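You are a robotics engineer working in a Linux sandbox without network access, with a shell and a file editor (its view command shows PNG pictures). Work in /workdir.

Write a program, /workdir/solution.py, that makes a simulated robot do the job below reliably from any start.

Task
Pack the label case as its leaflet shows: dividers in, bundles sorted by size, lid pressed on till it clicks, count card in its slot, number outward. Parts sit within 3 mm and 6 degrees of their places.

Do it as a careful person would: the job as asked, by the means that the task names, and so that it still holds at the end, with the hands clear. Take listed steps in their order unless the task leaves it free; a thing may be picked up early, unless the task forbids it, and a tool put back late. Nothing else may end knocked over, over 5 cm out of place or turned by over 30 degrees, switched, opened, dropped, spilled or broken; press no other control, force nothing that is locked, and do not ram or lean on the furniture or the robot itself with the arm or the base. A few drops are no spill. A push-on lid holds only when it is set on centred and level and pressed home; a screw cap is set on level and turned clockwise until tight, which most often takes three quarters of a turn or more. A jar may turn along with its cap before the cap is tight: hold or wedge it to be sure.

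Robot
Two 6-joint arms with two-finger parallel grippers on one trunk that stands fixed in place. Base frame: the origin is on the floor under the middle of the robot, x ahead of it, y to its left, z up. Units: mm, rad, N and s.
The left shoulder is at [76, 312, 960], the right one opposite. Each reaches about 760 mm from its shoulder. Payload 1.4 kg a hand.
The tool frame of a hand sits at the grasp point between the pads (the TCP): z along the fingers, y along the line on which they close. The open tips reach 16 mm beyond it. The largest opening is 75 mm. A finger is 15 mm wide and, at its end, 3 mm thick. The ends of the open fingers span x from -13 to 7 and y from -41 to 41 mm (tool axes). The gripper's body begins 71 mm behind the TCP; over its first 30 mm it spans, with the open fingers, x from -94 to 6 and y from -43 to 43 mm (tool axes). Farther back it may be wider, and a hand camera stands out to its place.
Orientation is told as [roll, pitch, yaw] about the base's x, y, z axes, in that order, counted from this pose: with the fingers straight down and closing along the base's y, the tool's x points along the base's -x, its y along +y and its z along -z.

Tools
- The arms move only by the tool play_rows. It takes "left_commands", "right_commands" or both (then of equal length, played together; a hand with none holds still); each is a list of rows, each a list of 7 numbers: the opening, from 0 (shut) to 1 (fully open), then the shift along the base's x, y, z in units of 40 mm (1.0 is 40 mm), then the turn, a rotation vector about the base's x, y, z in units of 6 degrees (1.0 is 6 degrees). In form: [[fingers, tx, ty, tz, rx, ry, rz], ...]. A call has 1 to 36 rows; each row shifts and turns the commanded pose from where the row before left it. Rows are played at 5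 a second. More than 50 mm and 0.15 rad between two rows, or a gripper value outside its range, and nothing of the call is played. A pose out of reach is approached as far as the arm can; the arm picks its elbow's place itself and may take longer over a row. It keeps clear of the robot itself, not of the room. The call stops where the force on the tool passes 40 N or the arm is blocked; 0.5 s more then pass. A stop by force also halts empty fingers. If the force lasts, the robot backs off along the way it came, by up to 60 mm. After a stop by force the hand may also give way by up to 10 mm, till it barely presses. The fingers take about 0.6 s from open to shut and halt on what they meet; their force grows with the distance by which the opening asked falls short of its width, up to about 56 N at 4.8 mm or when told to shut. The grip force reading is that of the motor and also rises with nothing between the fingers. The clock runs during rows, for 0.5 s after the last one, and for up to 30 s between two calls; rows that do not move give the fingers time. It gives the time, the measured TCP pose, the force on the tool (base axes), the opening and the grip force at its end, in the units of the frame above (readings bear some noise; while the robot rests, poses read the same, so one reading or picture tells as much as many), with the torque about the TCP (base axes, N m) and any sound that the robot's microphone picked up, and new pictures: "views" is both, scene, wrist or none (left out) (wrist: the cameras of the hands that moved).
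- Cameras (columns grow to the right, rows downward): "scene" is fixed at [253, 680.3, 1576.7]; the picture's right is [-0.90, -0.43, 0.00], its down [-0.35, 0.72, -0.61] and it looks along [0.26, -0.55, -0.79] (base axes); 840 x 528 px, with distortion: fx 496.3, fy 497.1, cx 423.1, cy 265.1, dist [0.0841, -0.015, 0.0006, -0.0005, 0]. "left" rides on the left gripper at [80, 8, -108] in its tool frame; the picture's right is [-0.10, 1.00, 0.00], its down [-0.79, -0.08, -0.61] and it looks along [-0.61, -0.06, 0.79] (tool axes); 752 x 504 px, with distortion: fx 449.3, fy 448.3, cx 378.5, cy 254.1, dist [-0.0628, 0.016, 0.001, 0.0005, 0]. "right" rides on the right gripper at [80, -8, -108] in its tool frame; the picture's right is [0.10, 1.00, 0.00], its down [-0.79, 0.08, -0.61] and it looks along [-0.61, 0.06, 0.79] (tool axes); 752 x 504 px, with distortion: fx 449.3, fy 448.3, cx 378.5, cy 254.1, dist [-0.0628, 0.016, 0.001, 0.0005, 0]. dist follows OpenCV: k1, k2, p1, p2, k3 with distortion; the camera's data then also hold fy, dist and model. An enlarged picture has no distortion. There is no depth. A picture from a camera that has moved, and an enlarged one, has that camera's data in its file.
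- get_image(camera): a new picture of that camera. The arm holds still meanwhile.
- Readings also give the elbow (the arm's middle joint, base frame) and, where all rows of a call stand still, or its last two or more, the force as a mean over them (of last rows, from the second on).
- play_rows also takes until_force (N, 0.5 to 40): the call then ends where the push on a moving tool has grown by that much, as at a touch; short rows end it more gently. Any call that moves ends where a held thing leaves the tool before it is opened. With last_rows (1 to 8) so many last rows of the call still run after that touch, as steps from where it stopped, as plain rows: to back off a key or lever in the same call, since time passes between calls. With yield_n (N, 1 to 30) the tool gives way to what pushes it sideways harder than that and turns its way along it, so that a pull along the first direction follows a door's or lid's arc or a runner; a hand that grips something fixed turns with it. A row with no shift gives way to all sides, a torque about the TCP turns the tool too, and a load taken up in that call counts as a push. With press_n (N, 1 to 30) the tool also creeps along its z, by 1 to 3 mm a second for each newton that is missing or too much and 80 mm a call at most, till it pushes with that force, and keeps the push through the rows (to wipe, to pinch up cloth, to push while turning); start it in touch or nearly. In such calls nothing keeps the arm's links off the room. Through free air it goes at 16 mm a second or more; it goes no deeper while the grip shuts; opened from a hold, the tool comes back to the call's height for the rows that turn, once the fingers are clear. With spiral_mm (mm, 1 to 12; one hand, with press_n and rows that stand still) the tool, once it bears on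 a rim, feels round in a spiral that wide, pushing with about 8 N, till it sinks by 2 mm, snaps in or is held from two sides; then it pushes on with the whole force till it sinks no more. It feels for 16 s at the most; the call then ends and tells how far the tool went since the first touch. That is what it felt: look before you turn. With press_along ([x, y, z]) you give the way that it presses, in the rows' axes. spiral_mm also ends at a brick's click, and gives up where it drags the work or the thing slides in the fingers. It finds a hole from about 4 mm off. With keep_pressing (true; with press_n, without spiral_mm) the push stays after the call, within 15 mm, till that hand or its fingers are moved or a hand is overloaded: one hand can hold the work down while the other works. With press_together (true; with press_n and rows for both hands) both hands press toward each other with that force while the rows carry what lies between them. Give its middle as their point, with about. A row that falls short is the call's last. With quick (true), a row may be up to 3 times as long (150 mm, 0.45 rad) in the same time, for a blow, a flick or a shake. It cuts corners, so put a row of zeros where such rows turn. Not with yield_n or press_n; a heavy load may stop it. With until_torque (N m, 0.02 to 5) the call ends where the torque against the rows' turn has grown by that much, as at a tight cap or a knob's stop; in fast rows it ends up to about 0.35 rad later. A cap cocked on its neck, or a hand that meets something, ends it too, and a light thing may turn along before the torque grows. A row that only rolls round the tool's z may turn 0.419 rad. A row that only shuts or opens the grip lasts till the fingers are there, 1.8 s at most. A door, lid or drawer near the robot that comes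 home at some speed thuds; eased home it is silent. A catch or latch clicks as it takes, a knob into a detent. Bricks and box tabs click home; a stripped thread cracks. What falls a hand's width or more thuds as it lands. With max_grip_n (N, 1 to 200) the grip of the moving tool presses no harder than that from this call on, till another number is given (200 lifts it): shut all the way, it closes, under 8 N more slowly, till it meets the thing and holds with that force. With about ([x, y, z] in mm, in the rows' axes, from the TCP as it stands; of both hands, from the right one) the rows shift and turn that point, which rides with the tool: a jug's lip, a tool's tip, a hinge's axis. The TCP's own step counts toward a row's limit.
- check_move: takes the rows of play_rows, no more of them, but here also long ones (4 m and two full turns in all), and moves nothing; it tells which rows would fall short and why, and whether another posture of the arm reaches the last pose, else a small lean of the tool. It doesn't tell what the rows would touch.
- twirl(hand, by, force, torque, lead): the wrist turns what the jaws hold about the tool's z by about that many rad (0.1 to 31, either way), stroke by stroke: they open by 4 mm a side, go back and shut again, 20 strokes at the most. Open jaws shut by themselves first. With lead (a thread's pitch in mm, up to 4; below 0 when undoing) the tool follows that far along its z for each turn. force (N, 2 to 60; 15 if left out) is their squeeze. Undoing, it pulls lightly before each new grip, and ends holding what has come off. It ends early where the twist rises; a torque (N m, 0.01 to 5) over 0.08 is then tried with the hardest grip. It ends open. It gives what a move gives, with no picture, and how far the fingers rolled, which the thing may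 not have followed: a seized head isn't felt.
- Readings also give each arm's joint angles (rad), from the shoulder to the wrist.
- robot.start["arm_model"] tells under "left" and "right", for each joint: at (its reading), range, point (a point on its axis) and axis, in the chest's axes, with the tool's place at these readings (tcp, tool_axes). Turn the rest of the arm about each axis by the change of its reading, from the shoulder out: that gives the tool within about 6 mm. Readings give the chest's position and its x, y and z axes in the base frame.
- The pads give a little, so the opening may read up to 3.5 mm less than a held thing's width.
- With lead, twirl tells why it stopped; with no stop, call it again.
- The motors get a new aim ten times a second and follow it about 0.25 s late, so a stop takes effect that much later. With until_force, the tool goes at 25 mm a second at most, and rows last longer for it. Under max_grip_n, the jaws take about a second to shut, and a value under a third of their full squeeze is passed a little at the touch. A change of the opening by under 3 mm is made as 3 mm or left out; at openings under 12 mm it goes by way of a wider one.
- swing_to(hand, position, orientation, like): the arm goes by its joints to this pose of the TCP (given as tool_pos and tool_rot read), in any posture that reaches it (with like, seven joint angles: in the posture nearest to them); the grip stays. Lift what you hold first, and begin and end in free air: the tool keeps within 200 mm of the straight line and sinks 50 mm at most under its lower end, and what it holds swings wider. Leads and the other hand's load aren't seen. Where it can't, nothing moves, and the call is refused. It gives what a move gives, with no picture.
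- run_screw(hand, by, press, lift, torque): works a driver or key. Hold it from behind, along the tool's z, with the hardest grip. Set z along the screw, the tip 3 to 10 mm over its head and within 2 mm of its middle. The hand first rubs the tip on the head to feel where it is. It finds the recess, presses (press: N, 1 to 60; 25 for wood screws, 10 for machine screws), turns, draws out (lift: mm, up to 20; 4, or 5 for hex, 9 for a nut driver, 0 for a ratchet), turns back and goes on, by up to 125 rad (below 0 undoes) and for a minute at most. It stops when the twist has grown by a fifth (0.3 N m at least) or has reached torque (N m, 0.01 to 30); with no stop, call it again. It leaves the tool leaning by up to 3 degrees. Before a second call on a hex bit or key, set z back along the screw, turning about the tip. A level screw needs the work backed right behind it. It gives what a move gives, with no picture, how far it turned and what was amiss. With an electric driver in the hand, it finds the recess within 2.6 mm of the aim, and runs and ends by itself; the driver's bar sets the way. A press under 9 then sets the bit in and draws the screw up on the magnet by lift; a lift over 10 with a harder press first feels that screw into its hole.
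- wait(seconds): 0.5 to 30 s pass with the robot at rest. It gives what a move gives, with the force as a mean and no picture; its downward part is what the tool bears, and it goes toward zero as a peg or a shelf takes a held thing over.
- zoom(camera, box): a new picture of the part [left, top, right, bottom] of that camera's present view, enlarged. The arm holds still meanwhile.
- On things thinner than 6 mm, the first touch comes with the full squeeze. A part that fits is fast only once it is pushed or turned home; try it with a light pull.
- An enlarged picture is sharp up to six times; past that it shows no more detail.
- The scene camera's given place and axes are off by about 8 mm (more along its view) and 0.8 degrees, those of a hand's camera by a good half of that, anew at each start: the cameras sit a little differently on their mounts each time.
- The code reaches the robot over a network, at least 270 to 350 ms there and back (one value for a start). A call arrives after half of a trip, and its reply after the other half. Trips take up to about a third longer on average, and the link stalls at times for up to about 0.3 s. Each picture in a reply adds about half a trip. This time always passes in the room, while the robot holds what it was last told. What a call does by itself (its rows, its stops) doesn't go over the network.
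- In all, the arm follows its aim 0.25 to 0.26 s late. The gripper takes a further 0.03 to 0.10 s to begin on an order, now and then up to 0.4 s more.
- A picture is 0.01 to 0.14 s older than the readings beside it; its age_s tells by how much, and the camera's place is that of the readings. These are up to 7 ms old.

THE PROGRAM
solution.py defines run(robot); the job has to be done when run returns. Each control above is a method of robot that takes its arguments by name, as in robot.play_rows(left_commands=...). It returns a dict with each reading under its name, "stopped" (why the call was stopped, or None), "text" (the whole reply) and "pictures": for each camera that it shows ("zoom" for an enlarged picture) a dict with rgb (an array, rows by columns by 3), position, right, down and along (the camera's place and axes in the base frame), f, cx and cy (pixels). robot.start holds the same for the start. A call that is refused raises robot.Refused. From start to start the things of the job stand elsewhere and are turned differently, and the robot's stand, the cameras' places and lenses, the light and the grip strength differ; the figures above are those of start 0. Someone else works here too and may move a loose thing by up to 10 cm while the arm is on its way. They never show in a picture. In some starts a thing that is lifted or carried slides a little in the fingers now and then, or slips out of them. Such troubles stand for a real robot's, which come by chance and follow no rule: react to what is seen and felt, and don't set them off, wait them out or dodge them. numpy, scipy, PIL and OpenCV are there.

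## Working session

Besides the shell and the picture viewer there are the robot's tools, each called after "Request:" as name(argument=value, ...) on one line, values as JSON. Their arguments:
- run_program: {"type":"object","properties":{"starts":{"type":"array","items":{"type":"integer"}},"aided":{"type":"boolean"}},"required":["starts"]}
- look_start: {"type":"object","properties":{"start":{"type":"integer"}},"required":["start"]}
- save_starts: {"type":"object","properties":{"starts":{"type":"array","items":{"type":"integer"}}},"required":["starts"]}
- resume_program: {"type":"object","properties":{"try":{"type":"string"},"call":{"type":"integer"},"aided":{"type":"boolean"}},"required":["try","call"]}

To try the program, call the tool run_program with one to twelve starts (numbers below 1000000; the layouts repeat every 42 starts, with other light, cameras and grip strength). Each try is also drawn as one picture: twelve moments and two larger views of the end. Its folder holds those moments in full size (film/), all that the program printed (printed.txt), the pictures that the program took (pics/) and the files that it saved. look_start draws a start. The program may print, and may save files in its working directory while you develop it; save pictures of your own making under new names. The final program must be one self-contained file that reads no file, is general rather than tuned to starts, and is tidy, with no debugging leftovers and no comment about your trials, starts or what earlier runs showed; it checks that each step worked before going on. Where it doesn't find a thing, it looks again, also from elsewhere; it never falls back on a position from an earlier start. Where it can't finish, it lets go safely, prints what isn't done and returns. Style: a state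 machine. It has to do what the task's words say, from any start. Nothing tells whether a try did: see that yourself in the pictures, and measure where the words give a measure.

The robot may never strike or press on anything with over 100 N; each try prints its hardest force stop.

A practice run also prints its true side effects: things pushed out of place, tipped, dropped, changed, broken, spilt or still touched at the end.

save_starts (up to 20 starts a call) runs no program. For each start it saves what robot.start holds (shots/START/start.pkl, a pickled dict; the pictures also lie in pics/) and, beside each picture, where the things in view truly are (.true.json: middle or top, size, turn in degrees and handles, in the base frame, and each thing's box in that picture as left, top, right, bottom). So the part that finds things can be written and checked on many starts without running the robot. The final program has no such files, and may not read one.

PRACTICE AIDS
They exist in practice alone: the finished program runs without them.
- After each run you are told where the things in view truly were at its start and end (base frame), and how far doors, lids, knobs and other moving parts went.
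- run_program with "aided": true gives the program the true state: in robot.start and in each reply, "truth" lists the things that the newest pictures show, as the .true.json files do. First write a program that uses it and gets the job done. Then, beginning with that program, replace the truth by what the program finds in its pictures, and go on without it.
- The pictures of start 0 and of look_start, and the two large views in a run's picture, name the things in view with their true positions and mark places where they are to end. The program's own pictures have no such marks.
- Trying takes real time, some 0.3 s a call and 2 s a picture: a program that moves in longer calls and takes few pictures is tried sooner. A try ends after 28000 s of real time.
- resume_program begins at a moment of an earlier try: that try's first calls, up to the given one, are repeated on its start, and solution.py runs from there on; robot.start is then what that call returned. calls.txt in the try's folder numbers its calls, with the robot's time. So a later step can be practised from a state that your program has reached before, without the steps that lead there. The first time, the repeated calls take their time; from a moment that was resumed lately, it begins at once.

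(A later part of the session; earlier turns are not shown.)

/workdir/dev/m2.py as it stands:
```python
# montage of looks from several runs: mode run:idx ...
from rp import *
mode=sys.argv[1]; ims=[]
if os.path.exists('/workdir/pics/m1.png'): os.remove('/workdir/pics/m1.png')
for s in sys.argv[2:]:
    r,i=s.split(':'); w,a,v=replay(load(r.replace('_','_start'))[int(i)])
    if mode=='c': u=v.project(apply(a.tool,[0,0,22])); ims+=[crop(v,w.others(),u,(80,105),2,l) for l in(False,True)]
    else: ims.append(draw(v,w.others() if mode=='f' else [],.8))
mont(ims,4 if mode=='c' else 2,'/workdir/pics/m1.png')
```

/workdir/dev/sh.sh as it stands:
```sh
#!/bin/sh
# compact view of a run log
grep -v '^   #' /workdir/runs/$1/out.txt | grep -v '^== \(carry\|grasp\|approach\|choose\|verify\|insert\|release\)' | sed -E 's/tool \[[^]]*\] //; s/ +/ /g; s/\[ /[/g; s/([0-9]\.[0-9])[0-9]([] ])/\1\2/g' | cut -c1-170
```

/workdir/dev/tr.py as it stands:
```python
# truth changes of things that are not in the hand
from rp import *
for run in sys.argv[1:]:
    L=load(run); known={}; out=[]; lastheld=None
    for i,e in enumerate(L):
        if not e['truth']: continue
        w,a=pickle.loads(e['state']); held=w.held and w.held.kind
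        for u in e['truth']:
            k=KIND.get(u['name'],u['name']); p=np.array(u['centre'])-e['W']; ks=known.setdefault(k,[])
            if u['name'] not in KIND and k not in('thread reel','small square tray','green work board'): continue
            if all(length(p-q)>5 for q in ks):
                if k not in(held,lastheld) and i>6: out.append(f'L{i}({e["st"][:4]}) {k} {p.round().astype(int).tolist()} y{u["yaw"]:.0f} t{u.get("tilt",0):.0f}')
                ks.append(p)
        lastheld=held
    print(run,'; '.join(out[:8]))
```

Request:
run_program(starts=[47,54,86,102,108,110,111,113,125,59,63,74], aided=true)

```text
start 47: the program ran to its end; ended at 1655 s after 890 calls; force stops 0; side effects: none; picture: runs/021_start47/film.png
truly, at the start (base frame, mm): divider middle [700.0, 345.0, 753.0], turned 0.0 degrees; divider middle [645.0, 345.0, 753.0], turned 0.0 degrees; xxl label bundle middle [446.0, 384.0, 752.0], turned -52.0 degrees; xxxl label bundle middle [442.0, 262.0, 752.0], turned 94.0 degrees; xl label bundle middle [458.0, 205.0, 752.0], turned -85.0 degrees; xxxl label bundle middle [444.0, 142.0, 752.0], turned -177.0 degrees; xxxl label bundle middle [452.0, -5.0, 752.0], turned -83.0 degrees; xxl label bundle middle [428.0, -92.0, 752.0], turned 102.0 degrees; xl label bundle middle [480.0, -206.0, 752.0], turned -122.0 degrees; xxxl label bundle middle [510.0, -119.0, 752.0], turned 120.0 degrees; xxl label bundle middle [643.0, -141.0, 752.0], turned 92.0 degrees; count card middle [590.0, 345.0, 760.0], turned -90.0 degrees; case lid middle [550.0, 100.0, 764.0], turned -90.0 degrees; small square tray middle [520.0, -390.0, 741.0], turned -90.0 degrees; spare label bundle middle [485.0, -278.0, 742.0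], turned -84.0 degrees; thread reel middle [565.0, -280.0, 757.0], turned 90.0 degrees
truly, at the end (base frame, mm): divider middle [750.0, 241.0, 756.0], turned -60.0 degrees; divider middle [798.0, 157.0, 753.0], turned -60.0 degrees; xxl label bundle middle [429.0, 384.0, 752.0], turned -50.0 degrees; xxxl label bundle middle [428.0, 262.0, 752.0], turned 96.0 degrees; xl label bundle middle [433.0, 202.0, 752.0], turned -86.0 degrees; xxxl label bundle middle [434.0, 142.0, 752.0], turned -175.0 degrees; xxxl label bundle middle [446.0, -5.0, 752.0], turned -82.0 degrees; xxl label bundle middle [424.0, -92.0, 752.0], turned 104.0 degrees; xl label bundle middle [487.0, -201.0, 752.0], turned -121.0 degrees; xxxl label bundle middle [507.0, -117.0, 752.0], turned 121.0 degrees; xxl label bundle middle [641.0, -135.0, 752.0], turned 94.0 degrees; count card middle [574.0, 349.0, 760.0], turned -88.0 degrees; case lid middle [680.0, 179.0, 764.0], turned -60.0 degrees; small square tray middle [520.0, -390.0, 741.0], turned -90.0 degrees; spare label bundle middle [485.0, -278.0, 742.0], turned -84.0 degrees; thread reel middle [565.0, -280.0, 757.0], turned 90.0 degrees
Not done: xl, xl, xxl, xxl, xxl, xxxl, xxxl, xxxl, xxxl, lid, card [1, 2, 15, 0, 0, 0, 0, 0, 0, 0, 0, 0, 0]

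start 54: the program ran to its end; ended at 1471 s after 986 calls; force stops 0; side effects: none; picture: runs/021_start54/film.png
truly, at the start (base frame, mm): divider middle [700.0, 295.0, 753.0], turned 0.0 degrees; divider middle [645.0, 295.0, 753.0], turned 0.0 degrees; xxl label bundle middle [438.0, 330.0, 752.0], turned -44.0 degrees; xxxl label bundle middle [482.0, 222.0, 752.0], turned -77.0 degrees; xl label bundle middle [422.0, 157.0, 752.0], turned 127.0 degrees; xxxl label bundle middle [452.0, 85.0, 752.0], turned -95.0 degrees; xxxl label bundle middle [414.0, -54.0, 751.0], turned -68.0 degrees; xxl label bundle middle [395.0, -106.0, 744.0], turned -26.0 degrees; xl label bundle middle [434.0, -182.0, 752.0], turned -118.0 degrees; xxxl label bundle middle [536.0, -208.0, 752.0], turned 2.0 degrees; xxl label bundle middle [626.0, -183.0, 752.0], turned 146.0 degrees; count card middle [590.0, 295.0, 760.0], turned -90.0 degrees; case lid middle [558.0, 97.0, 764.0], turned 92.0 degrees; l label bundle middle [458.0, 15.0, 752.0], turned -94.0 degrees; spare label bundle middle [485.0, -328.0, 742.0], turned -84.0 degrees; thread reel middle [565.0, -330.0, 757.0], turned 90.0 degrees
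truly, at the end (base frame, mm): divider middle [668.0, 134.0, 757.0], turned 91.0 degrees; divider middle [669.0, 37.0, 757.0], turned 91.0 degrees; xxl label bundle middle [668.0, 114.0, 756.0], turned -88.0 degrees; xxxl label bundle middle [669.0, 18.0, 756.0], turned -89.0 degrees; xl label bundle middle [667.0, 153.0, 756.0], turned 91.0 degrees; xxxl label bundle middle [670.0, -10.0, 756.0], turned -89.0 degrees; xxxl label bundle middle [672.0, -67.0, 756.0], turned 91.0 degrees; xxl label bundle middle [668.0, 56.0, 756.0], turned 91.0 degrees; xl label bundle middle [666.0, 182.0, 756.0], turned -88.0 degrees; xxxl label bundle middle [672.0, -39.0, 756.0], turned 91.0 degrees; xxl label bundle middle [668.0, 85.0, 756.0], turned 91.0 degrees; count card middle [620.0, -59.0, 764.0], turned -89.0 degrees; case lid middle [669.0, 57.0, 773.0], turned 91.0 degrees; small square tray middle [520.0, -440.0, 741.0], turned -90.0 degrees; spare label bundle middle [485.0, -328.0, 742.0], turned -84.0 degrees; thread reel middle [565.0, -330.0, 757.0], turned 90.0 degrees
The case is packed. [3, 2, 4, 2, 1, 2, 5, 1, 1, 1, 3, 1, 3]

start 86: the program ran to its end; ended at 195 s after 69 calls; force stops 0; side effects: none; picture: runs/021_start86/film.png
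truly, at the start (base frame, mm): divider middle [650.0, 145.0, 753.0], turned 0.0 degrees; divider middle [595.0, 145.0, 753.0], turned 0.0 degrees; xxl label bundle middle [374.0, 145.0, 752.0], turned -111.0 degrees; xxxl label bundle middle [475.0, 106.0, 752.0], turned 75.0 degrees; xl label bundle middle [376.0, 11.0, 752.0], turned 166.0 degrees; xxxl label bundle middle [423.0, -71.0, 752.0], turned -119.0 degrees; xxxl label bundle middle [371.0, -205.0, 752.0], turned 7.0 degrees; xxl label bundle middle [435.0, -262.0, 752.0], turned -168.0 degrees; xl label bundle middle [381.0, -408.0, 752.0], turned -102.0 degrees; xxxl label bundle middle [493.0, -312.0, 752.0], turned -142.0 degrees; xxl label bundle middle [560.0, -304.0, 752.0], turned 26.0 degrees; count card middle [540.0, 145.0, 760.0], turned -90.0 degrees; case lid middle [500.0, -100.0, 764.0], turned -90.0 degrees; l label bundle middle [408.0, -135.0, 752.0], turned -94.0 degrees; green work board middle [535.0, -100.0, 740.0], turned -90.0 degrees; square mast middle [647.0, 560.0, 840.0], turned -90.0 degrees
truly, at the end (base frame, mm): divider middle [650.0, 145.0, 753.0], turned 0.0 degrees; divider middle [595.0, 145.0, 753.0], turned 0.0 degrees; xxl label bundle middle [374.0, 145.0, 752.0], turned -111.0 degrees; xxxl label bundle middle [475.0, 106.0, 752.0], turned 75.0 degrees; xl label bundle middle [376.0, 11.0, 752.0], turned 166.0 degrees; xxxl label bundle middle [423.0, -71.0, 752.0], turned -119.0 degrees; xxxl label bundle middle [371.0, -205.0, 752.0], turned 8.0 degrees; xxl label bundle middle [435.0, -262.0, 752.0], turned -168.0 degrees; xl label bundle middle [381.0, -408.0, 752.0], turned -102.0 degrees; xxxl label bundle middle [493.0, -312.0, 752.0], turned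 -142.0 degrees; xxl label bundle middle [560.0, -304.0, 752.0], turned 26.0 degrees; count card middle [540.0, 145.0, 760.0], turned -90.0 degrees; case lid middle [520.0, -122.0, 764.0], turned -90.0 degrees; spare label bundle middle [435.0, -478.0, 742.0], turned -84.0 degrees; small square tray middle [470.0, -590.0, 741.0], turned -90.0 degrees; thread reel middle [515.0, -480.0, 757.0], turned 90.0 degrees
Not done: divider, divider, xl, xl, xxl, xxl, xxl, xxxl, xxxl, xxxl, xxxl, lid, card [15, 0, 0, 0, 0, 0, 0, 0, 0, 0, 0, 0, 0]

start 102: the program ran to its end; ended at 970 s after 552 calls; force stops 0; side effects: none; picture: runs/021_start102/film.png
truly, at the start (base frame, mm): divider middle [500.0, 295.0, 753.0], turned 0.0 degrees; divider middle [445.0, 295.0, 753.0], turned 0.0 degrees; xxl label bundle middle [306.0, 316.0, 752.0], turned 132.0 degrees; xxxl label bundle middle [278.0, 247.0, 752.0], turned 67.0 degrees; xxxl label bundle middle [252.0, 85.0, 752.0], turned -95.0 degrees; xxxl label bundle middle [215.0, -44.0, 751.0], turned 98.0 degrees; xxl label bundle middle [230.0, -100.0, 752.0], turned 91.0 degrees; xl label bundle middle [280.0, -196.0, 752.0], turned 151.0 degrees; xxxl label bundle middle [348.0, -193.0, 752.0], turned 111.0 degrees; xxl label bundle middle [426.0, -189.0, 752.0], turned -150.0 degrees; count card middle [390.0, 295.0, 760.0], turned -90.0 degrees; case lid middle [350.0, 50.0, 764.0], turned -90.0 degrees; l label bundle middle [258.0, 15.0, 752.0], turned -94.0 degrees; green work board middle [385.0, 50.0, 740.0], turned -90.0 degrees; label case middle [463.0, 50.0, 748.0], turned -90.0 degrees; thread reel middle [365.0, -330.0, 757.0], turned 90.0 degrees
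truly, at the end (base frame, mm): divider middle [477.0, 30.0, 757.0], turned -90.0 degrees; divider middle [477.0, 127.0, 757.0], turned -90.0 degrees; xxl label bundle middle [477.0, 107.0, 756.0], turned 90.0 degrees; xxxl label bundle middle [477.0, -47.0, 756.0], turned -90.0 degrees; xl label bundle middle [477.0, 175.0, 756.0], turned -90.0 degrees; xxxl label bundle middle [477.0, -18.0, 756.0], turned 90.0 degrees; xxxl label bundle middle [477.0, -76.0, 756.0], turned 90.0 degrees; xxl label bundle middle [477.0, 79.0, 756.0], turned 90.0 degrees; xl label bundle middle [477.0, 147.0, 756.0], turned -90.0 degrees; xxxl label bundle middle [477.0, 10.0, 756.0], turned 90.0 degrees; xxl label bundle middle [477.0, 50.0, 756.0], turned 90.0 degrees; count card middle [427.0, -66.0, 764.0], turned -90.0 degrees; case lid middle [478.0, 50.0, 773.0], turned -90.0 degrees; small square tray middle [320.0, -440.0, 741.0], turned -90.0 degrees; thread reel middle [365.0, -330.0, 757.0], turned 90.0 degrees; spare label bundle middle [285.0, -328.0, 742.0], turned -84.0 degrees
The case is packed. [1, 1, 1, 5, 1, 1, 1, 1, 1, 2, 2, 2, 1]

start 108: the program ran to its end; ended at 850 s after 542 calls; force stops 0; side effects: none; picture: runs/021_start108/film.png
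truly, at the start (base frame, mm): divider middle [500.0, 245.0, 753.0], turned 0.0 degrees; divider middle [445.0, 245.0, 753.0], turned 0.0 degrees; xxl label bundle middle [250.0, 278.0, 752.0], turned 94.0 degrees; xxxl label bundle middle [222.0, 127.0, 752.0], turned 24.0 degrees; xl label bundle middle [288.0, 97.0, 752.0], turned 168.0 degrees; xxxl label bundle middle [213.0, 24.0, 750.0], turned 94.0 degrees; xxxl label bundle middle [252.0, -105.0, 752.0], turned -83.0 degrees; xxl label bundle middle [291.0, -195.0, 752.0], turned 6.0 degrees; xl label bundle middle [201.0, -260.0, 746.0], turned -11.0 degrees; xxxl label bundle middle [385.0, -251.0, 752.0], turned -65.0 degrees; xxl label bundle middle [462.0, -281.0, 752.0], turned -64.0 degrees; count card middle [390.0, 245.0, 760.0], turned -90.0 degrees; case lid middle [350.0, 0.0, 764.0], turned -90.0 degrees; l label bundle middle [258.0, -35.0, 752.0], turned -94.0 degrees; green work board middle [385.0, 0.0, 740.0], turned -90.0 degrees; label case middle [463.0, 0.0, 748.0], turned -90.0 degrees
truly, at the end (base frame, mm): divider middle [477.0, -21.0, 757.0], turned 90.0 degrees; divider middle [477.0, 76.0, 757.0], turned -90.0 degrees; xxl label bundle middle [477.0, 0.0, 756.0], turned 90.0 degrees; xxxl label bundle middle [477.0, -97.0, 756.0], turned -90.0 degrees; xl label bundle middle [476.0, 96.0, 756.0], turned -89.0 degrees; xxxl label bundle middle [477.0, -125.0, 756.0], turned 90.0 degrees; xxxl label bundle middle [476.0, -68.0, 756.0], turned -90.0 degrees; xxl label bundle middle [477.0, 57.0, 756.0], turned 91.0 degrees; xl label bundle middle [476.0, 125.0, 756.0], turned 90.0 degrees; xxxl label bundle middle [477.0, -40.0, 756.0], turned -90.0 degrees; xxl label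 bundle middle [476.0, 29.0, 756.0], turned -90.0 degrees; count card middle [426.0, -117.0, 764.0], turned -90.0 degrees; case lid middle [477.0, 0.0, 773.0], turned -90.0 degrees; small square tray middle [320.0, -490.0, 741.0], turned -90.0 degrees; spare label bundle middle [285.0, -378.0, 742.0], turned -84.0 degrees; thread reel middle [365.0, -380.0, 757.0], turned 90.0 degrees
The case is packed. [1, 1, 1, 2, 1, 1, 2, 1, 1, 3, 4, 1, 1]

start 110: the program ran to its end; ended at 633 s after 410 calls; force stops 0; side effects: none; picture: runs/021_start110/film.png
truly, at the start (base frame, mm): divider middle [550.0, 245.0, 753.0], turned 0.0 degrees; divider middle [495.0, 245.0, 753.0], turned 0.0 degrees; xxl label bundle middle [349.0, 240.0, 752.0], turned 107.0 degrees; xxxl label bundle middle [302.0, 175.0, 752.0], turned -83.0 degrees; xl label bundle middle [308.0, 105.0, 752.0], turned -85.0 degrees; xxxl label bundle middle [302.0, 35.0, 752.0], turned -95.0 degrees; xxxl label bundle middle [278.0, -115.0, 752.0], turned 58.0 degrees; xxl label bundle middle [308.0, -175.0, 752.0], turned -99.0 degrees; xl label bundle middle [358.0, -317.0, 752.0], turned 120.0 degrees; xxxl label bundle middle [458.0, -199.0, 752.0], turned 35.0 degrees; xxl label bundle middle [502.0, -270.0, 752.0], turned -124.0 degrees; count card middle [440.0, 245.0, 760.0], turned -90.0 degrees; case lid middle [400.0, 0.0, 764.0], turned -90.0 degrees; l label bundle middle [308.0, -35.0, 752.0], turned -94.0 degrees; green work board middle [435.0, 0.0, 740.0], turned -90.0 degrees; label case middle [513.0, 0.0, 748.0], turned -90.0 degrees
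truly, at the end (base frame, mm): divider middle [527.0, 76.0, 757.0], turned -90.0 degrees; divider middle [527.0, -21.0, 757.0], turned -90.0 degrees; xxl label bundle middle [527.0, 56.0, 756.0], turned 90.0 degrees; xxxl label bundle middle [526.0, -126.0, 756.0], turned -90.0 degrees; xl label bundle middle [526.0, 95.0, 756.0], turned -90.0 degrees; xxxl label bundle middle [527.0, -70.0, 756.0], turned -90.0 degrees; xxxl label bundle middle [526.0, -98.0, 756.0], turned 90.0 degrees; xxl label bundle middle [526.0, 27.0, 756.0], turned -90.0 degrees; xl label bundle middle [526.0, 124.0, 756.0], turned 90.0 degrees; xxxl label bundle middle [526.0, -41.0, 756.0], turned 90.0 degrees; xxl label bundle middle [527.0, -1.0, 756.0], turned -90.0 degrees; count card middle [475.0, -117.0, 764.0], turned -90.0 degrees; case lid middle [527.0, -1.0, 773.0], turned -90.0 degrees; small square tray middle [370.0, -490.0, 741.0], turned -90.0 degrees; spare label bundle middle [335.0, -378.0, 742.0], turned -84.0 degrees; thread reel middle [415.0, -380.0, 757.0], turned 90.0 degrees
The case is packed. [1, 1, 1, 1, 1, 1, 1, 1, 1, 1, 1, 1, 1]

start 111: the program ran to its end; ended at 876 s after 603 calls; force stops 0; side effects: none; picture: runs/021_start111/film.png
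truly, at the start (base frame, mm): divider middle [500.0, 295.0, 753.0], turned 0.0 degrees; divider middle [445.0, 295.0, 753.0], turned 0.0 degrees; xxl label bundle middle [221.0, 340.0, 752.0], turned 9.0 degrees; xxxl label bundle middle [268.0, 247.0, 752.0], turned 117.0 degrees; xl label bundle middle [237.0, 171.0, 752.0], turned 68.0 degrees; xxxl label bundle middle [290.0, 71.0, 752.0], turned -4.0 degrees; xxxl label bundle middle [252.0, -55.0, 752.0], turned -83.0 degrees; xxl label bundle middle [212.0, -115.0, 750.0], turned 137.0 degrees; xl label bundle middle [281.0, -199.0, 752.0], turned -54.0 degrees; xxxl label bundle middle [349.0, -145.0, 752.0], turned -76.0 degrees; xxl label bundle middle [443.0, -201.0, 752.0], turned 55.0 degrees; count card middle [390.0, 295.0, 760.0], turned -90.0 degrees; case lid middle [350.0, 50.0, 764.0], turned -90.0 degrees; l label bundle middle [258.0, 15.0, 752.0], turned -94.0 degrees; green work board middle [385.0, 50.0, 740.0], turned -90.0 degrees; label case middle [463.0, 50.0, 748.0], turned -90.0 degrees
truly, at the end (base frame, mm): divider middle [477.0, 30.0, 757.0], turned -90.0 degrees; divider middle [477.0, 127.0, 757.0], turned -89.0 degrees; xxl label bundle middle [477.0, 107.0, 756.0], turned 91.0 degrees; xxxl label bundle middle [477.0, -75.0, 756.0], turned 90.0 degrees; xl label bundle middle [476.0, 146.0, 756.0], turned 91.0 degrees; xxxl label bundle middle [477.0, -18.0, 756.0], turned -90.0 degrees; xxxl label bundle middle [477.0, -46.0, 756.0], turned -90.0 degrees; xxl label bundle middle [477.0, 51.0, 756.0], turned 89.0 degrees; xl label bundle middle [476.0, 176.0, 756.0], turned -90.0 degrees; xxxl label bundle middle [477.0, 10.0, 756.0], turned -90.0 degrees; xxl label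 bundle middle [476.0, 79.0, 756.0], turned 90.0 degrees; count card middle [426.0, -66.0, 764.0], turned -90.0 degrees; case lid middle [477.0, 50.0, 773.0], turned -90.0 degrees; small square tray middle [320.0, -440.0, 741.0], turned -90.0 degrees; thread reel middle [365.0, -330.0, 757.0], turned 90.0 degrees; spare label bundle middle [285.0, -328.0, 742.0], turned -84.0 degrees
The case is packed. [4, 1, 1, 1, 1, 1, 2, 1, 1, 1, 2, 1, 1]

start 113: the program ran to its end; ended at 802 s after 238 calls; force stops 0; side effects: none; picture: runs/021_start113/film.png
truly, at the start (base frame, mm): divider middle [500.0, 245.0, 753.0], turned 0.0 degrees; divider middle [445.0, 245.0, 753.0], turned 0.0 degrees; xxl label bundle middle [293.0, 257.0, 752.0], turned 123.0 degrees; xxxl label bundle middle [211.0, 172.0, 750.0], turned -99.0 degrees; xl label bundle middle [258.0, 105.0, 752.0], turned -85.0 degrees; xxxl label bundle middle [278.0, 35.0, 752.0], turned 160.0 degrees; xxxl label bundle middle [252.0, -105.0, 752.0], turned -83.0 degrees; xxl label bundle middle [225.0, -156.0, 752.0], turned 81.0 degrees; xl label bundle middle [228.0, -297.0, 752.0], turned 78.0 degrees; xxxl label bundle middle [335.0, -212.0, 752.0], turned -101.0 degrees; xxl label bundle middle [479.0, -251.0, 752.0], turned 131.0 degrees; count card middle [390.0, 245.0, 760.0], turned -90.0 degrees; case lid middle [350.0, 0.0, 764.0], turned -90.0 degrees; l label bundle middle [258.0, -35.0, 752.0], turned -94.0 degrees; green work board middle [385.0, 0.0, 740.0], turned -90.0 degrees; label case middle [463.0, 0.0, 748.0], turned -90.0 degrees
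truly, at the end (base frame, mm): divider middle [477.0, 76.0, 757.0], turned 90.0 degrees; divider middle [476.0, -20.0, 757.0], turned -90.0 degrees; xxl label bundle middle [293.0, 257.0, 752.0], turned 123.0 degrees; xxxl label bundle middle [211.0, 172.0, 749.0], turned -98.0 degrees; xl label bundle middle [258.0, 105.0, 752.0], turned -85.0 degrees; xxxl label bundle middle [278.0, 35.0, 752.0], turned 160.0 degrees; xxxl label bundle middle [252.0, -105.0, 752.0], turned -83.0 degrees; xxl label bundle middle [225.0, -156.0, 752.0], turned 82.0 degrees; xl label bundle middle [228.0, -297.0, 752.0], turned 78.0 degrees; xxxl label bundle middle [335.0, -212.0, 752.0], turned -101.0 degrees; xxl label bundle middle [479.0, -251.0, 752.0], turned 132.0 degrees; count card middle [390.0, 245.0, 760.0], turned -90.0 degrees; case lid middle [350.0, 0.0, 764.0], turned -90.0 degrees; small square tray middle [320.0, -490.0, 741.0], turned -90.0 degrees; thread reel middle [365.0, -380.0, 757.0], turned 90.0 degrees; spare label bundle middle [285.0, -378.0, 742.0], turned -84.0 degrees
Not done: xl, xl, xxl, xxl, xxl, xxxl, xxxl, xxxl, xxxl, lid, card [1, 3, 15, 0, 0, 0, 0, 0, 0, 0, 0, 0, 0]

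start 125: the program ran to its end; ended at 621 s after 414 calls; force stops 0; side effects: none; picture: runs/021_start125/film.png
truly, at the start (base frame, mm): divider middle [550.0, 195.0, 753.0], turned 0.0 degrees; divider middle [495.0, 195.0, 753.0], turned 0.0 degrees; xxl label bundle middle [260.0, 229.0, 749.0], turned -78.0 degrees; xxxl label bundle middle [331.0, 118.0, 752.0], turned -97.0 degrees; xl label bundle middle [293.0, 40.0, 752.0], turned -23.0 degrees; xxxl label bundle middle [302.0, -15.0, 752.0], turned -95.0 degrees; xxxl label bundle middle [313.0, -141.0, 752.0], turned 146.0 degrees; xxl label bundle middle [296.0, -234.0, 752.0], turned 158.0 degrees; xl label bundle middle [354.0, -365.0, 752.0], turned 175.0 degrees; xxxl label bundle middle [384.0, -284.0, 752.0], turned -54.0 degrees; xxl label bundle middle [467.0, -305.0, 752.0], turned -132.0 degrees; count card middle [440.0, 195.0, 760.0], turned -90.0 degrees; case lid middle [400.0, -50.0, 764.0], turned -90.0 degrees; l label bundle middle [308.0, -85.0, 752.0], turned -94.0 degrees; green work board middle [435.0, -50.0, 740.0], turned -90.0 degrees; label case middle [513.0, -50.0, 748.0], turned -90.0 degrees
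truly, at the end (base frame, mm): divider middle [525.0, -71.0, 757.0], turned -90.0 degrees; divider middle [524.0, 27.0, 757.0], turned 90.0 degrees; xxl label bundle middle [526.0, -50.0, 756.0], turned -89.0 degrees; xxxl label bundle middle [525.0, -118.0, 756.0], turned -89.0 degrees; xl label bundle middle [523.0, 46.0, 756.0], turned 90.0 degrees; xxxl label bundle middle [525.0, -176.0, 756.0], turned -92.0 degrees; xxxl label bundle middle [525.0, -90.0, 756.0], turned 91.0 degrees; xxl label bundle middle [524.0, 7.0, 756.0], turned 90.0 degrees; xl label bundle middle [524.0, 75.0, 756.0], turned -90.0 degrees; xxxl label bundle middle [525.0, -146.0, 756.0], turned -89.0 degrees; xxl label bundle middle [524.0, -21.0, 756.0], turned -90.0 degrees; count card middle [476.0, -168.0, 764.0], turned -89.0 degrees; case lid middle [525.0, -50.0, 773.0], turned -90.0 degrees; spare label bundle middle [335.0, -428.0, 742.0], turned -84.0 degrees; small square tray middle [370.0, -540.0, 741.0], turned -90.0 degrees; thread reel middle [415.0, -430.0, 757.0], turned 90.0 degrees
The case is packed. [1, 1, 1, 1, 1, 1, 2, 1, 2, 1, 1, 1, 1]

start 59: the program ran to its end; ended at 638 s after 207 calls; force stops 1, the hardest at 43 N; side effects: none; picture: runs/021_start59/film.png
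truly, at the start (base frame, mm): divider middle [550.0, 295.0, 753.0], turned 0.0 degrees; divider middle [495.0, 295.0, 753.0], turned 0.0 degrees; xxl label bundle middle [326.0, 278.0, 752.0], turned -72.0 degrees; xxxl label bundle middle [272.0, 218.0, 752.0], turned 160.0 degrees; xl label bundle middle [327.0, 150.0, 752.0], turned -86.0 degrees; xxxl label bundle middle [331.0, 95.0, 752.0], turned -166.0 degrees; xxxl label bundle middle [330.0, -93.0, 752.0], turned -16.0 degrees; xxl label bundle middle [264.0, -138.0, 751.0], turned 70.0 degrees; xl label bundle middle [348.0, -298.0, 744.0], turned -65.0 degrees; xxxl label bundle middle [389.0, -175.0, 752.0], turned -28.0 degrees; xxl label bundle middle [512.0, -239.0, 752.0], turned 72.0 degrees; count card middle [440.0, 295.0, 760.0], turned -90.0 degrees; case lid middle [400.0, 50.0, 764.0], turned -90.0 degrees; l label bundle middle [308.0, 15.0, 752.0], turned -94.0 degrees; spare label bundle middle [335.0, -328.0, 742.0], turned -84.0 degrees; thread reel middle [415.0, -330.0, 757.0], turned 90.0 degrees
truly, at the end (base frame, mm): divider middle [647.0, -28.0, 755.0], turned -144.0 degrees; divider middle [726.0, 28.0, 751.0], turned -144.0 degrees; xxl label bundle middle [326.0, 278.0, 752.0], turned -72.0 degrees; xxxl label bundle middle [272.0, 218.0, 752.0], turned 160.0 degrees; xl label bundle middle [451.0, 149.0, 752.0], turned -90.0 degrees; xxxl label bundle middle [331.0, 95.0, 752.0], turned -166.0 degrees; xxxl label bundle middle [330.0, -93.0, 752.0], turned -16.0 degrees; xxl label bundle middle [264.0, -138.0, 750.0], turned 71.0 degrees; xl label bundle middle [348.0, -298.0, 744.0], turned -65.0 degrees; xxxl label bundle middle [389.0, -175.0, 752.0], turned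 -28.0 degrees; xxl label bundle middle [512.0, -239.0, 752.0], turned 72.0 degrees; count card middle [440.0, 295.0, 760.0], turned -90.0 degrees; case lid middle [660.0, 92.0, 761.0], turned -145.0 degrees; small square tray middle [370.0, -440.0, 741.0], turned -90.0 degrees; spare label bundle middle [335.0, -328.0, 742.0], turned -84.0 degrees; thread reel middle [415.0, -330.0, 757.0], turned 90.0 degrees
Not done: xl, xl, xxl, xxl, xxl, xxxl, xxxl, xxxl, xxxl, lid, card [1, 1, 15, 0, 0, 0, 0, 0, 0, 0, 0, 0, 0]

start 63: the program ran to its end; ended at 258 s after 107 calls; force stops 0; side effects: none; picture: runs/021_start63/film.png
truly, at the start (base frame, mm): divider middle [600.0, 345.0, 753.0], turned 0.0 degrees; divider middle [545.0, 345.0, 753.0], turned 0.0 degrees; xxl label bundle middle [415.0, 374.0, 752.0], turned -113.0 degrees; xxxl label bundle middle [432.0, 302.0, 752.0], turned 135.0 degrees; xl label bundle middle [347.0, 259.0, 752.0], turned 66.0 degrees; xxxl label bundle middle [295.0, 144.0, 744.0], turned -15.0 degrees; xxxl label bundle middle [331.0, 11.0, 752.0], turned 61.0 degrees; xxl label bundle middle [376.0, -79.0, 752.0], turned -152.0 degrees; xl label bundle middle [301.0, -202.0, 747.0], turned 18.0 degrees; xxxl label bundle middle [464.0, -154.0, 752.0], turned 145.0 degrees; xxl label bundle middle [507.0, -95.0, 752.0], turned -98.0 degrees; count card middle [490.0, 345.0, 760.0], turned -90.0 degrees; case lid middle [450.0, 100.0, 764.0], turned -90.0 degrees; l label bundle middle [358.0, 65.0, 752.0], turned -94.0 degrees; spare label bundle middle [385.0, -278.0, 742.0], turned -84.0 degrees; green work board middle [485.0, 100.0, 740.0], turned -90.0 degrees
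truly, at the end (base frame, mm): divider middle [600.0, 345.0, 753.0], turned 0.0 degrees; divider middle [577.0, 80.0, 757.0], turned -90.0 degrees; xxl label bundle middle [415.0, 374.0, 752.0], turned -113.0 degrees; xxxl label bundle middle [432.0, 302.0, 752.0], turned 135.0 degrees; xl label bundle middle [347.0, 259.0, 752.0], turned 66.0 degrees; xxxl label bundle middle [295.0, 144.0, 744.0], turned -15.0 degrees; xxxl label bundle middle [331.0, 11.0, 752.0], turned 61.0 degrees; xl label bundle middle [301.0, -202.0, 747.0], turned 18.0 degrees; xxxl label bundle middle [464.0, -154.0, 752.0], turned 145.0 degrees; xxl label bundle middle [507.0, -95.0, 752.0], turned -98.0 degrees; count card middle [490.0, 345.0, 760.0], turned -90.0 degrees; case lid middle [450.0, 100.0, 764.0], turned -90.0 degrees; small square tray middle [420.0, -390.0, 741.0], turned -90.0 degrees; spare label bundle middle [385.0, -278.0, 742.0], turned -84.0 degrees; thread reel middle [465.0, -280.0, 757.0], turned 90.0 degrees; folded yellow t-shirt middle [625.0, -349.0, 761.0], turned -89.0 degrees
Not done: divider, xl, xl, xxl, xxl, xxl, xxxl, xxxl, xxxl, xxxl, lid, card [1, 15, 0, 0, 0, 0, 0, 0, 0, 0, 0, 0, 0]

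start 74: the program ran to its end; ended at 745 s after 485 calls; force stops 0; side effects: none; picture: runs/021_start74/film.png
truly, at the start (base frame, mm): divider middle [650.0, 145.0, 753.0], turned 0.0 degrees; divider middle [595.0, 145.0, 753.0], turned 0.0 degrees; xxl label bundle middle [362.0, 173.0, 750.0], turned 121.0 degrees; xxxl label bundle middle [383.0, 100.0, 752.0], turned 156.0 degrees; xl label bundle middle [388.0, 4.0, 752.0], turned -158.0 degrees; xxxl label bundle middle [394.0, -83.0, 752.0], turned -126.0 degrees; xxxl label bundle middle [388.0, -201.0, 752.0], turned -72.0 degrees; xxl label bundle middle [408.0, -275.0, 752.0], turned -99.0 degrees; xl label bundle middle [426.0, -411.0, 752.0], turned -78.0 degrees; xxxl label bundle middle [478.0, -301.0, 752.0], turned -143.0 degrees; xxl label bundle middle [591.0, -341.0, 752.0], turned 127.0 degrees; count card middle [540.0, 145.0, 760.0], turned -90.0 degrees; case lid middle [488.0, -58.0, 764.0], turned -90.0 degrees; l label bundle middle [408.0, -135.0, 752.0], turned -94.0 degrees; green work board middle [535.0, -100.0, 740.0], turned -90.0 degrees; label case middle [613.0, -100.0, 748.0], turned -90.0 degrees
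truly, at the end (base frame, mm): divider middle [621.0, -20.0, 757.0], turned 90.0 degrees; divider middle [623.0, -116.0, 757.0], turned 90.0 degrees; xxl label bundle middle [623.0, -96.0, 756.0], turned 92.0 degrees; xxxl label bundle middle [623.0, -136.0, 756.0], turned 91.0 degrees; xl label bundle middle [622.0, 0.0, 756.0], turned -89.0 degrees; xxxl label bundle middle [623.0, -221.0, 756.0], turned -89.0 degrees; xxxl label bundle middle [622.0, -193.0, 756.0], turned -89.0 degrees; xxl label bundle middle [621.0, -67.0, 756.0], turned -89.0 degrees; xxxl label bundle middle [622.0, -165.0, 756.0], turned -89.0 degrees; xxl label bundle middle [622.0, -39.0, 756.0], turned 91.0 degrees; count card middle [572.0, -213.0, 764.0], turned -90.0 degrees; case lid middle [622.0, -96.0, 773.0], turned -90.0 degrees; spare label bundle middle [435.0, -478.0, 742.0], turned -84.0 degrees; small square tray middle [470.0, -590.0, 741.0], turned -90.0 degrees; thread reel middle [515.0, -480.0, 757.0], turned 90.0 degrees; square mast middle [647.0, 560.0, 840.0], turned -90.0 degrees
The case is packed. [2, 1, 1, 1, 1, 1, 1, 1, 1, 1, 1, 1, 2]
```

```bash
cd /workdir && sh dev/sh.sh 021_start59 | grep -E '^(PLAN|== | new| again)' | sed -E 's/ real.*//' | cut -c1-150 | awk '/PLAN step 2/{f=1} f' | head -24; grep -n STOP runs/021_start59/out.txt | cut -c1-170
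```

```text
PLAN step 2 xl at [-201. 101. 12.] left w 27.8 gap 7.0 pack cost 2.1 grip [0. -6. 0.] skew 0 target [0. 97. 16.] [0. 0. -0.]
 again xl True 0.91/140 at [-200.7 99.6 11.9] [0. -0. 4.] moved [-0.1 -1.2 -0.0] [0.1 -0.2 0. ] ERR [-0.1 -0.3 -0. ]
== retry #80
== retry #85
== retry #88
== retry #91
== retry #93
== retry #96
== retry #99
== retry #102
== put_back #103
== set_down #105
 again xl True 0.73/128 at [-201.4 98.9 20.7] [4. -0. 4.] moved [2.2 0.3 8.7] [3.6 -0.1 0.2] ERR [10.1 -2. 8.8]
PLAN step 2 xl at [-201. 99. 21.] left w 27.8 gap 7.0 pack cost 3.6 grip [0. -33. 0.] skew 0 target [0. 97. 16.] [0. 0. 0.]
 again xl True 0.82/155 at [-212.1 99.5 22.2] [-0. 4. 4.] moved [-10.6 0.5 1.4] [-4.3 4.5 0. ] ERR [-0.5 -1.5 10.2]
PLAN step 2 xl at [-212. 100. 22.] left w 27.8 gap 7.0 pack cost 3.5 grip [0. -33. 0.] skew 0 target [0. 97. 16.] [0. 0. 0.]
 again xl True 0.99/154 at [-212.4 99.9 21.9] [-0. -2. 4.] moved [-0.2 0.3 -0.3 ] [0.5 -6.3 0.2] ERR [-0.8 -1.1 9.9]
PLAN step 2 xl at [-212. 100. 22.] left w 27.8 gap 7.0 relay cost 6.6 grip [0. 0. 0.] skew 0 target [-18. 137. 12.] [0. 0. 0.]
 again xl False 0.40/141 at [-212.4 99.9 21.9] [-0. -2. 4.] moved [0. 0. 0.] [0. 0. 0.] ERR [-0.8 -1.1 9.9]
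== search #127
 again lid False 0.01/161 at [-126.8 0.4 12.2] [-0. -0. -0.] moved [0. 0. 0.] [0. 0. 0.] ERR [-135.2 -70.6 0.2]
 again xxxl False 0.02/66 at [-177. 39.9 8.6] [9. -1. -77.] moved [0. 0. 0.] [0. 0. 0.] ERR [19.6 -5.1 -3.3]
 new xl [-211.5 100.6 11.9] [-0. -0. 4.] True ERR [0.1 -0.3 -0. ]
PLAN step 2 xl at [-212. 101. 12.] left w 27.8 gap 7.0 relay cost 6.5 grip [0. -9. 0.] skew 0 target [-75. 99. 12.] [0. 0. 0.]
166:   #93 t179.7 l n7 g0 d [ -1.97   2.2  -30.16] w 27.3 32.6 F [0.4, -0.5, 13.8]  STOP stopped in row 7 (left hand): the force on the tool passed its limit at 43 N (the
```

View /workdir/runs/021_start59/film.png

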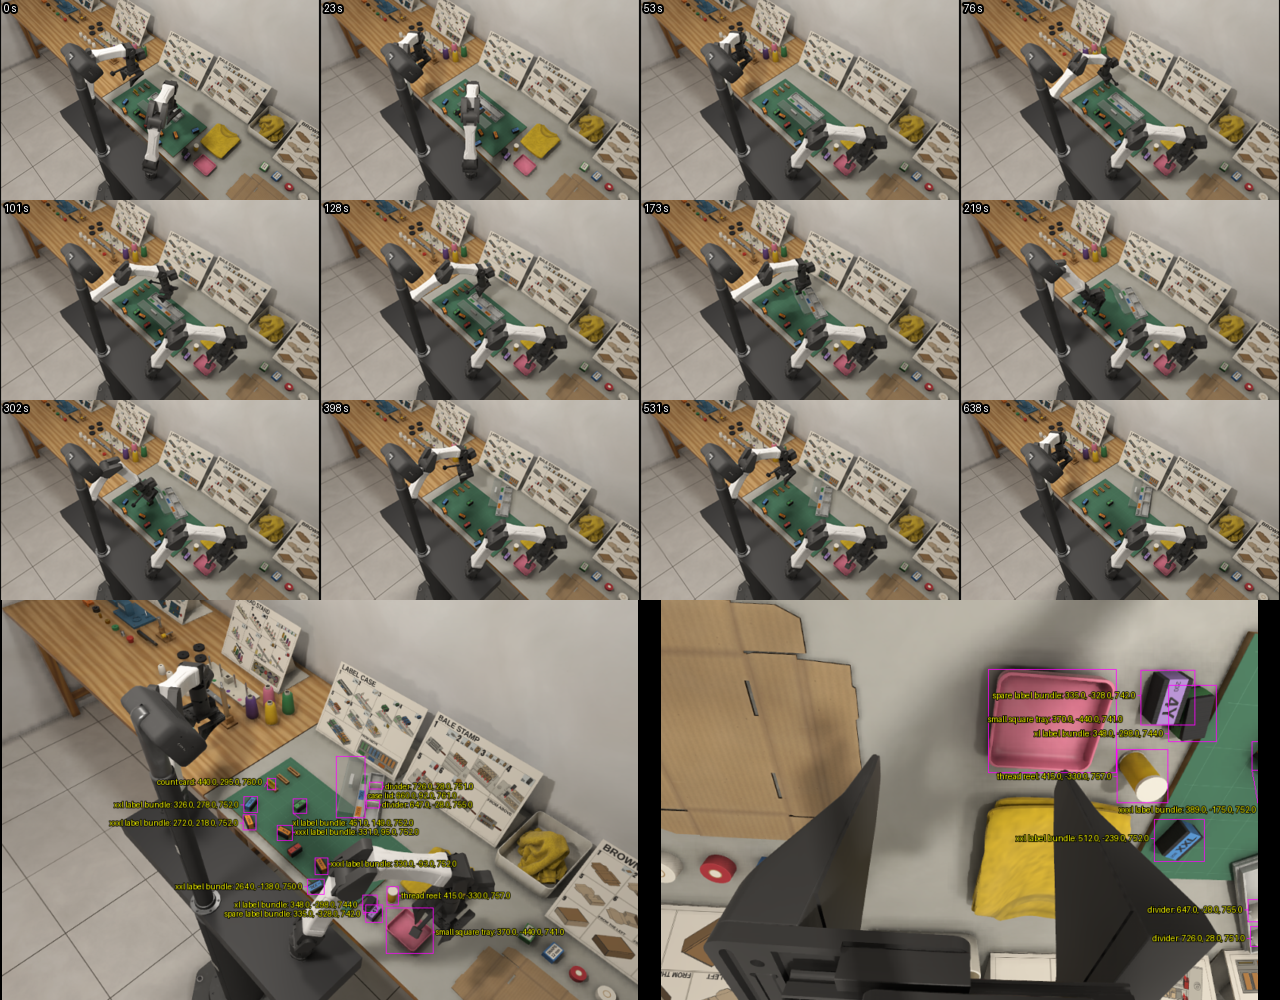

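```bash
cd /workdir && grep -A22 'PLAN step 2' runs/021_start59/out.txt | head -24 | sed -E 's/ +/ /g; s/\[ /[/g' | cut -c1-200; echo; grep -A16 'PLAN step 2' runs/021_start47/out.txt | head -18 | sed -E 's/ +/ /g; s/\[ /[/g' | cut -c1-200
```

```text
PLAN step 2 xl at [-201. 101. 12.] left w 27.8 gap 7.0 pack cost 2.18 grip [0. -6. 0.] skew 0 target [0. 97. 16.] [0. 0. -0.]
== approach #72 real 237 cpu 24
 #73 t146.3 l n14 g42 d [-188.79 1.25 -32.45] w 42.0 0.0 F [1.7, -1.1, -0.4] 
 L22 #74 tool [-202.92 101.75 64.68] lag 1.6 case [-0.58 -0.29] -0.03 b0.83/114 c0.89/281
 again xl True 0.91/140 at [-200.74 99.65 11.99] [0. -0. 4.] moved [-0.14 -1.23 -0.01] [0.1 -0.2 0. ] ERR [-0.1 -0.3 -0. ]
== grasp #74 real 246 cpu 25
 #75 t148.8 l n2 g42 d [0.81 -2.18 -8.08] w 42.0 0.1 F [-0.5, 1.5, 0.7] 
 #76 t150.5 l n4 g42 d [0.18 0.06 -22.51] w 42.0 0.0 F [-0.4, -0.2, 1.9] {'until_force': 15} 
 #77 t152.5 l n2 g0 d [0. 0. 0.] w 26.9 31.5 F [1.1, -1.0, 1.3] {'max_grip_n': 35} 
 #78 t154.1 l n4 g0 d [-0.36 0.35 18.34] w 26.9 32.2 F [1.9, -0.3, -2.3] 
== carry #78 real 254 cpu 25
 #79 t157.8 l n14 g0 d [199.78 -3.17 19.22] w 26.9 31.6 F [-2.7, 0.1, 2.0] 
 L23 #80 tool [-8.2 96.48 74.1 ] lag 0.0 case [-0.58 -0.29] -0.03 b0.38/235 c0.03/651 c0.06/614 h0.82/129 h0.87/130 off [-7.14 0.18 36.17] [-0.03 1.01 0.1 ] slide [-0.05 0.06 0.89] 0.1 ERR [0.9 1.6 -0
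== insert #80 real 267 cpu 25
== retry #80 real 267 cpu 25
 #81 t160.2 l n3 g0 d [4.26 -0.88 15.03] w 26.9 31.9 F [-1.1, -0.6, -1.0] 
 #82 t162.6 l n7 g0 d [-59.69 -76.18 61.73] w 26.9 31.1 F [0.3, -0.3, -0.8] 
 L24 #83 tool [-57.7 18.36 144.58] lag -1.2 case [-0.58 -0.29] -0.03 b0.52/100 c0.07/830 c0.19/261 c0.19/246 c0.30/260 h0.92/129 h0.88/130 off [-54.64 -78.7 106.74] [-0.81 -4.25 -14.96] slide [-0.11 0
== carry #83 real 279 cpu 26
 #84 t165.9 l n8 g0 d [57.77 77.88 -75.87] w 26.9 31.5 F [-1.4, -0.5, 13.4] 
 L25 #85 tool [-0.97 94.01 79.56] lag 0.3 case [71.33 -16.39] -21.23 b0.34/225 c0.04/577 c0.10/529 c0.72/427 c0.72/427 h0.88/129 h0.87/130 off [-106.18 20.21 41.67] [-0.59 -0.45 21.1 ] slide [-0.05 0.
== insert #85 real 286 cpu 27
== retry #85 real 286 cpu 27
--

PLAN step 2 xl at [-219. 105. 12.] left w 27.8 gap 7.0 pack cost 2.86 grip [0. -30. 0.] skew 0 target [0. 97. 16.] [0. 0. -0.]
== approach #147 real 406 cpu 35
 #148 t249.0 l n12 g42 d [-168.62 -16.72 -17.44] w 41.9 0.0 F [2.1, -0.2, -0.7] 
 L42 #149 tool [-222.79 98.31 66.17] lag 0.3 case [-30.78 1. ] 2.26 b0.72/224 c0.86/447
 again xl True 1.00/149 at [-220. 101.81 11.99] [0. -0. 6.] moved [-0.5 -3.48 -0.01] [0.1 -0.2 0.6] ERR [12.6 -3.2 -0. ]
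== choose #149 real 412 cpu 36
PLAN step 2 xl at [-220. 102. 12.] left w 27.8 gap 7.0 pack cost 2.96 grip [0. -30. 0.] skew 0 target [0. 97. 16.] [0. 0. 0.]
== approach #149 real 413 cpu 36
 #150 t252.2 l n4 g42 d [-2.6 2.16 -2.96] w 41.9 0.1 F [1.3, 0.2, -2.0] 
 L43 #151 tool [-226.12 101.23 62.81] lag -0.6 case [-30.84 0.52] 1.75 b0.76/249 c0.84/456
 again xl True 1.00/150 at [-219.42 102.63 12.01] [0. -0. 5.] moved [0.58 0.81 0.02] [-0. 0. -0.4] ERR [13.2 -2.4 0. ]
== grasp #151 real 417 cpu 37
 #152 t254.4 l n2 g42 d [0.46 0.54 -8.29] w 41.9 0.1 F [0.0, 0.9, 0.9] 
 #153 t256.1 l n4 g42 d [-1.5 0.46 -22.15] w 41.9 0.2 F [-0.6, -0.7, 0.9] {'until_force': 15} 
 #154 t258.2 l n2 g0 d [0. 0. 0.] w 26.8 29.8 F [-0.1, 0.7, 0.7] {'max_grip_n': 35} 
 #155 t259.8 l n4 g0 d [1.19 -0.24 18.26] w 26.8 30.1 F [2.8, -1.7, -0.9] 
== carry #155 real 424 cpu 37
 #156 t263.7 l n15 g0 d [192.7 -7.24 17.26] w 26.8 29.6 F [-1.4, -0.3, 0.7] 
```

```bash
cd /workdir && python3 dev/m2.py f 021_59:21 021_59:22 021_59:23 021_59:24; python3 dev/tr.py 021_start59 | head -8 | cut -c1-200
```

```text
021_start59 L22(appr) lid [-133, 68, 24] y-90 t0; L23(carr) divider [63, -36, 17] y-111 t0; L23(carr) divider [98, 54, 17] y-111 t0; L23(carr) lid [13, 68, 31] y-111 t14; L23(carr) case [57, -13, 8] y
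```

View /workdir/pics/m1.png

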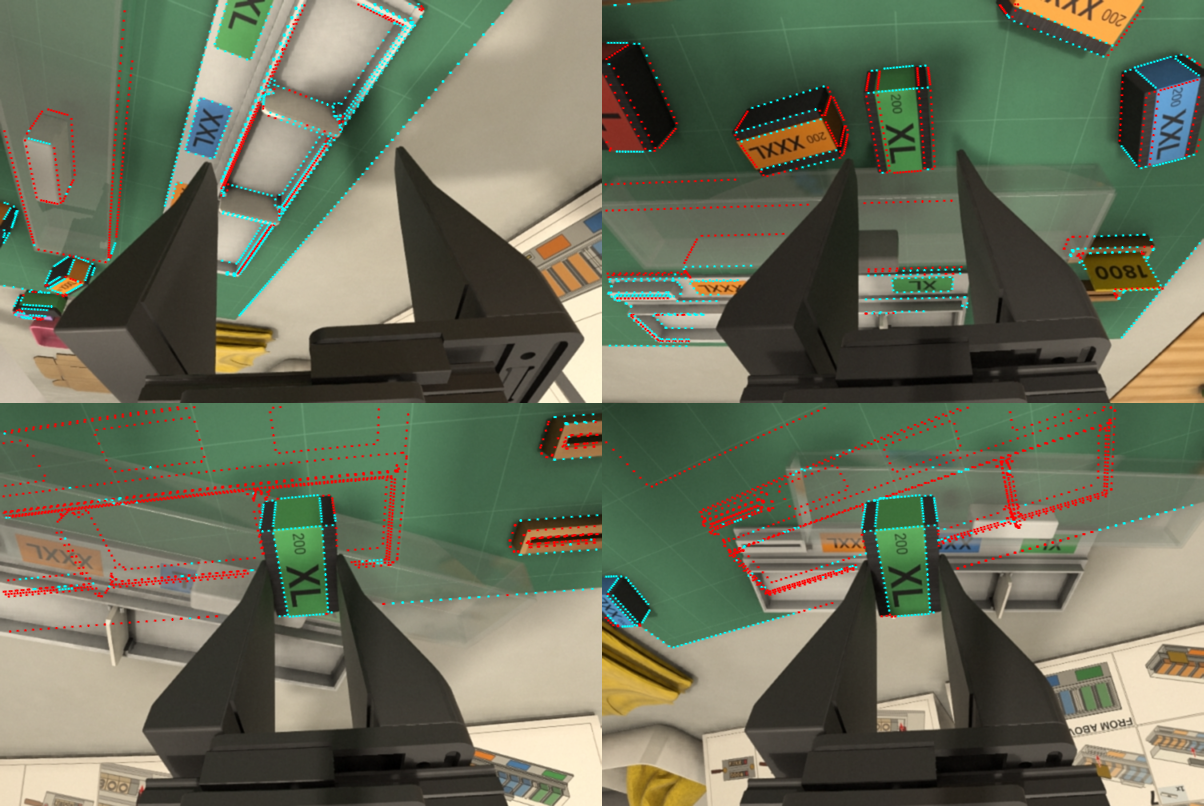

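```bash
cd /workdir && python3 dev/tr.py 021_start47 | tr ';' '\n' | grep -E 'lid|card|case|board' | head -12 | tr '\n' ';' | cut -c1-700; echo; sh dev/sh.sh 021_start47 | grep -E '^(PLAN|== | again)' | sed -E 's/ real.*//' | cut -c1-150 | awk '/PLAN step 2/{exit} /PLAN/{f=1} f' | head -30
```

```text
021_start47 L8(iden) lid [-135, 77, 24] y-90 t0; L12(slid) case [-45, 2, 8] y-88 t0;

PLAN step 0 divider at [-33. 245. 13.] left w 2.4 gap 7.0 pack cost 11.2 grip [0. -42. 0.] skew 20 target [0. -20. 17.] [0. 0. 0.]
 again divider True 0.88/57 at [-32.7 244.9 13. ] [0. -0. 91.] moved [-0.0 0. 0. ] [0.1 0. 1. ] ERR [-0.2 -0.1 0. ]
 again divider True 0.77/47 at [-28.7 -18.2 17. ] [-0. 0. -0.] moved [0.7 0.2 -0. ] [-0.1 0.1 -2.2] ERR [3.9 -1.2 -0. ]
PLAN step 1 divider at [22. 245. 13.] left w 46.2 gap 7.0 relay cost 21.2 grip [0. -42. -90.] skew 0 target [-33. 245. 13.] [0. 0. 90.]
 again divider True 0.66/44 at [22.3 244.9 13.0] [0. 0. 90.] moved [0.0 0.0 0.0] [-0. 0. 0.1] ERR [3. -1. 0.]
== set_down #79
== retry #88
== set_down #91
 again divider True 0.97/39 at [-32.8 245.0 13. ] [-0. 0. 90.] moved [-0.8 -0.2 0. ] [-0. -0. -0.2] ERR [2.7 -0.9 0. ]
PLAN step 1 divider at [-33. 245. 13.] left w 2.4 gap 7.0 pack cost 10.1 grip [0. -33. 0.] skew 20 target [-0. 77. 17.] [0. 0. -0.]
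 again divider True 0.91/54 at [-32.9 245.0 13.0] [-0. -0. 91.] moved [-0.0 0. 0. ] [0.1 -0. 0.8] ERR [2.7 -0.9 0. ]
== retry #129
 again divider True 0.82/50 at [-33.1 79.7 17.0] [-0. 0. 1.] moved [1.4 -0.4 0.0] [-0. 0.1 -1.4] ERR [11.5 -4.2 0. ]
```

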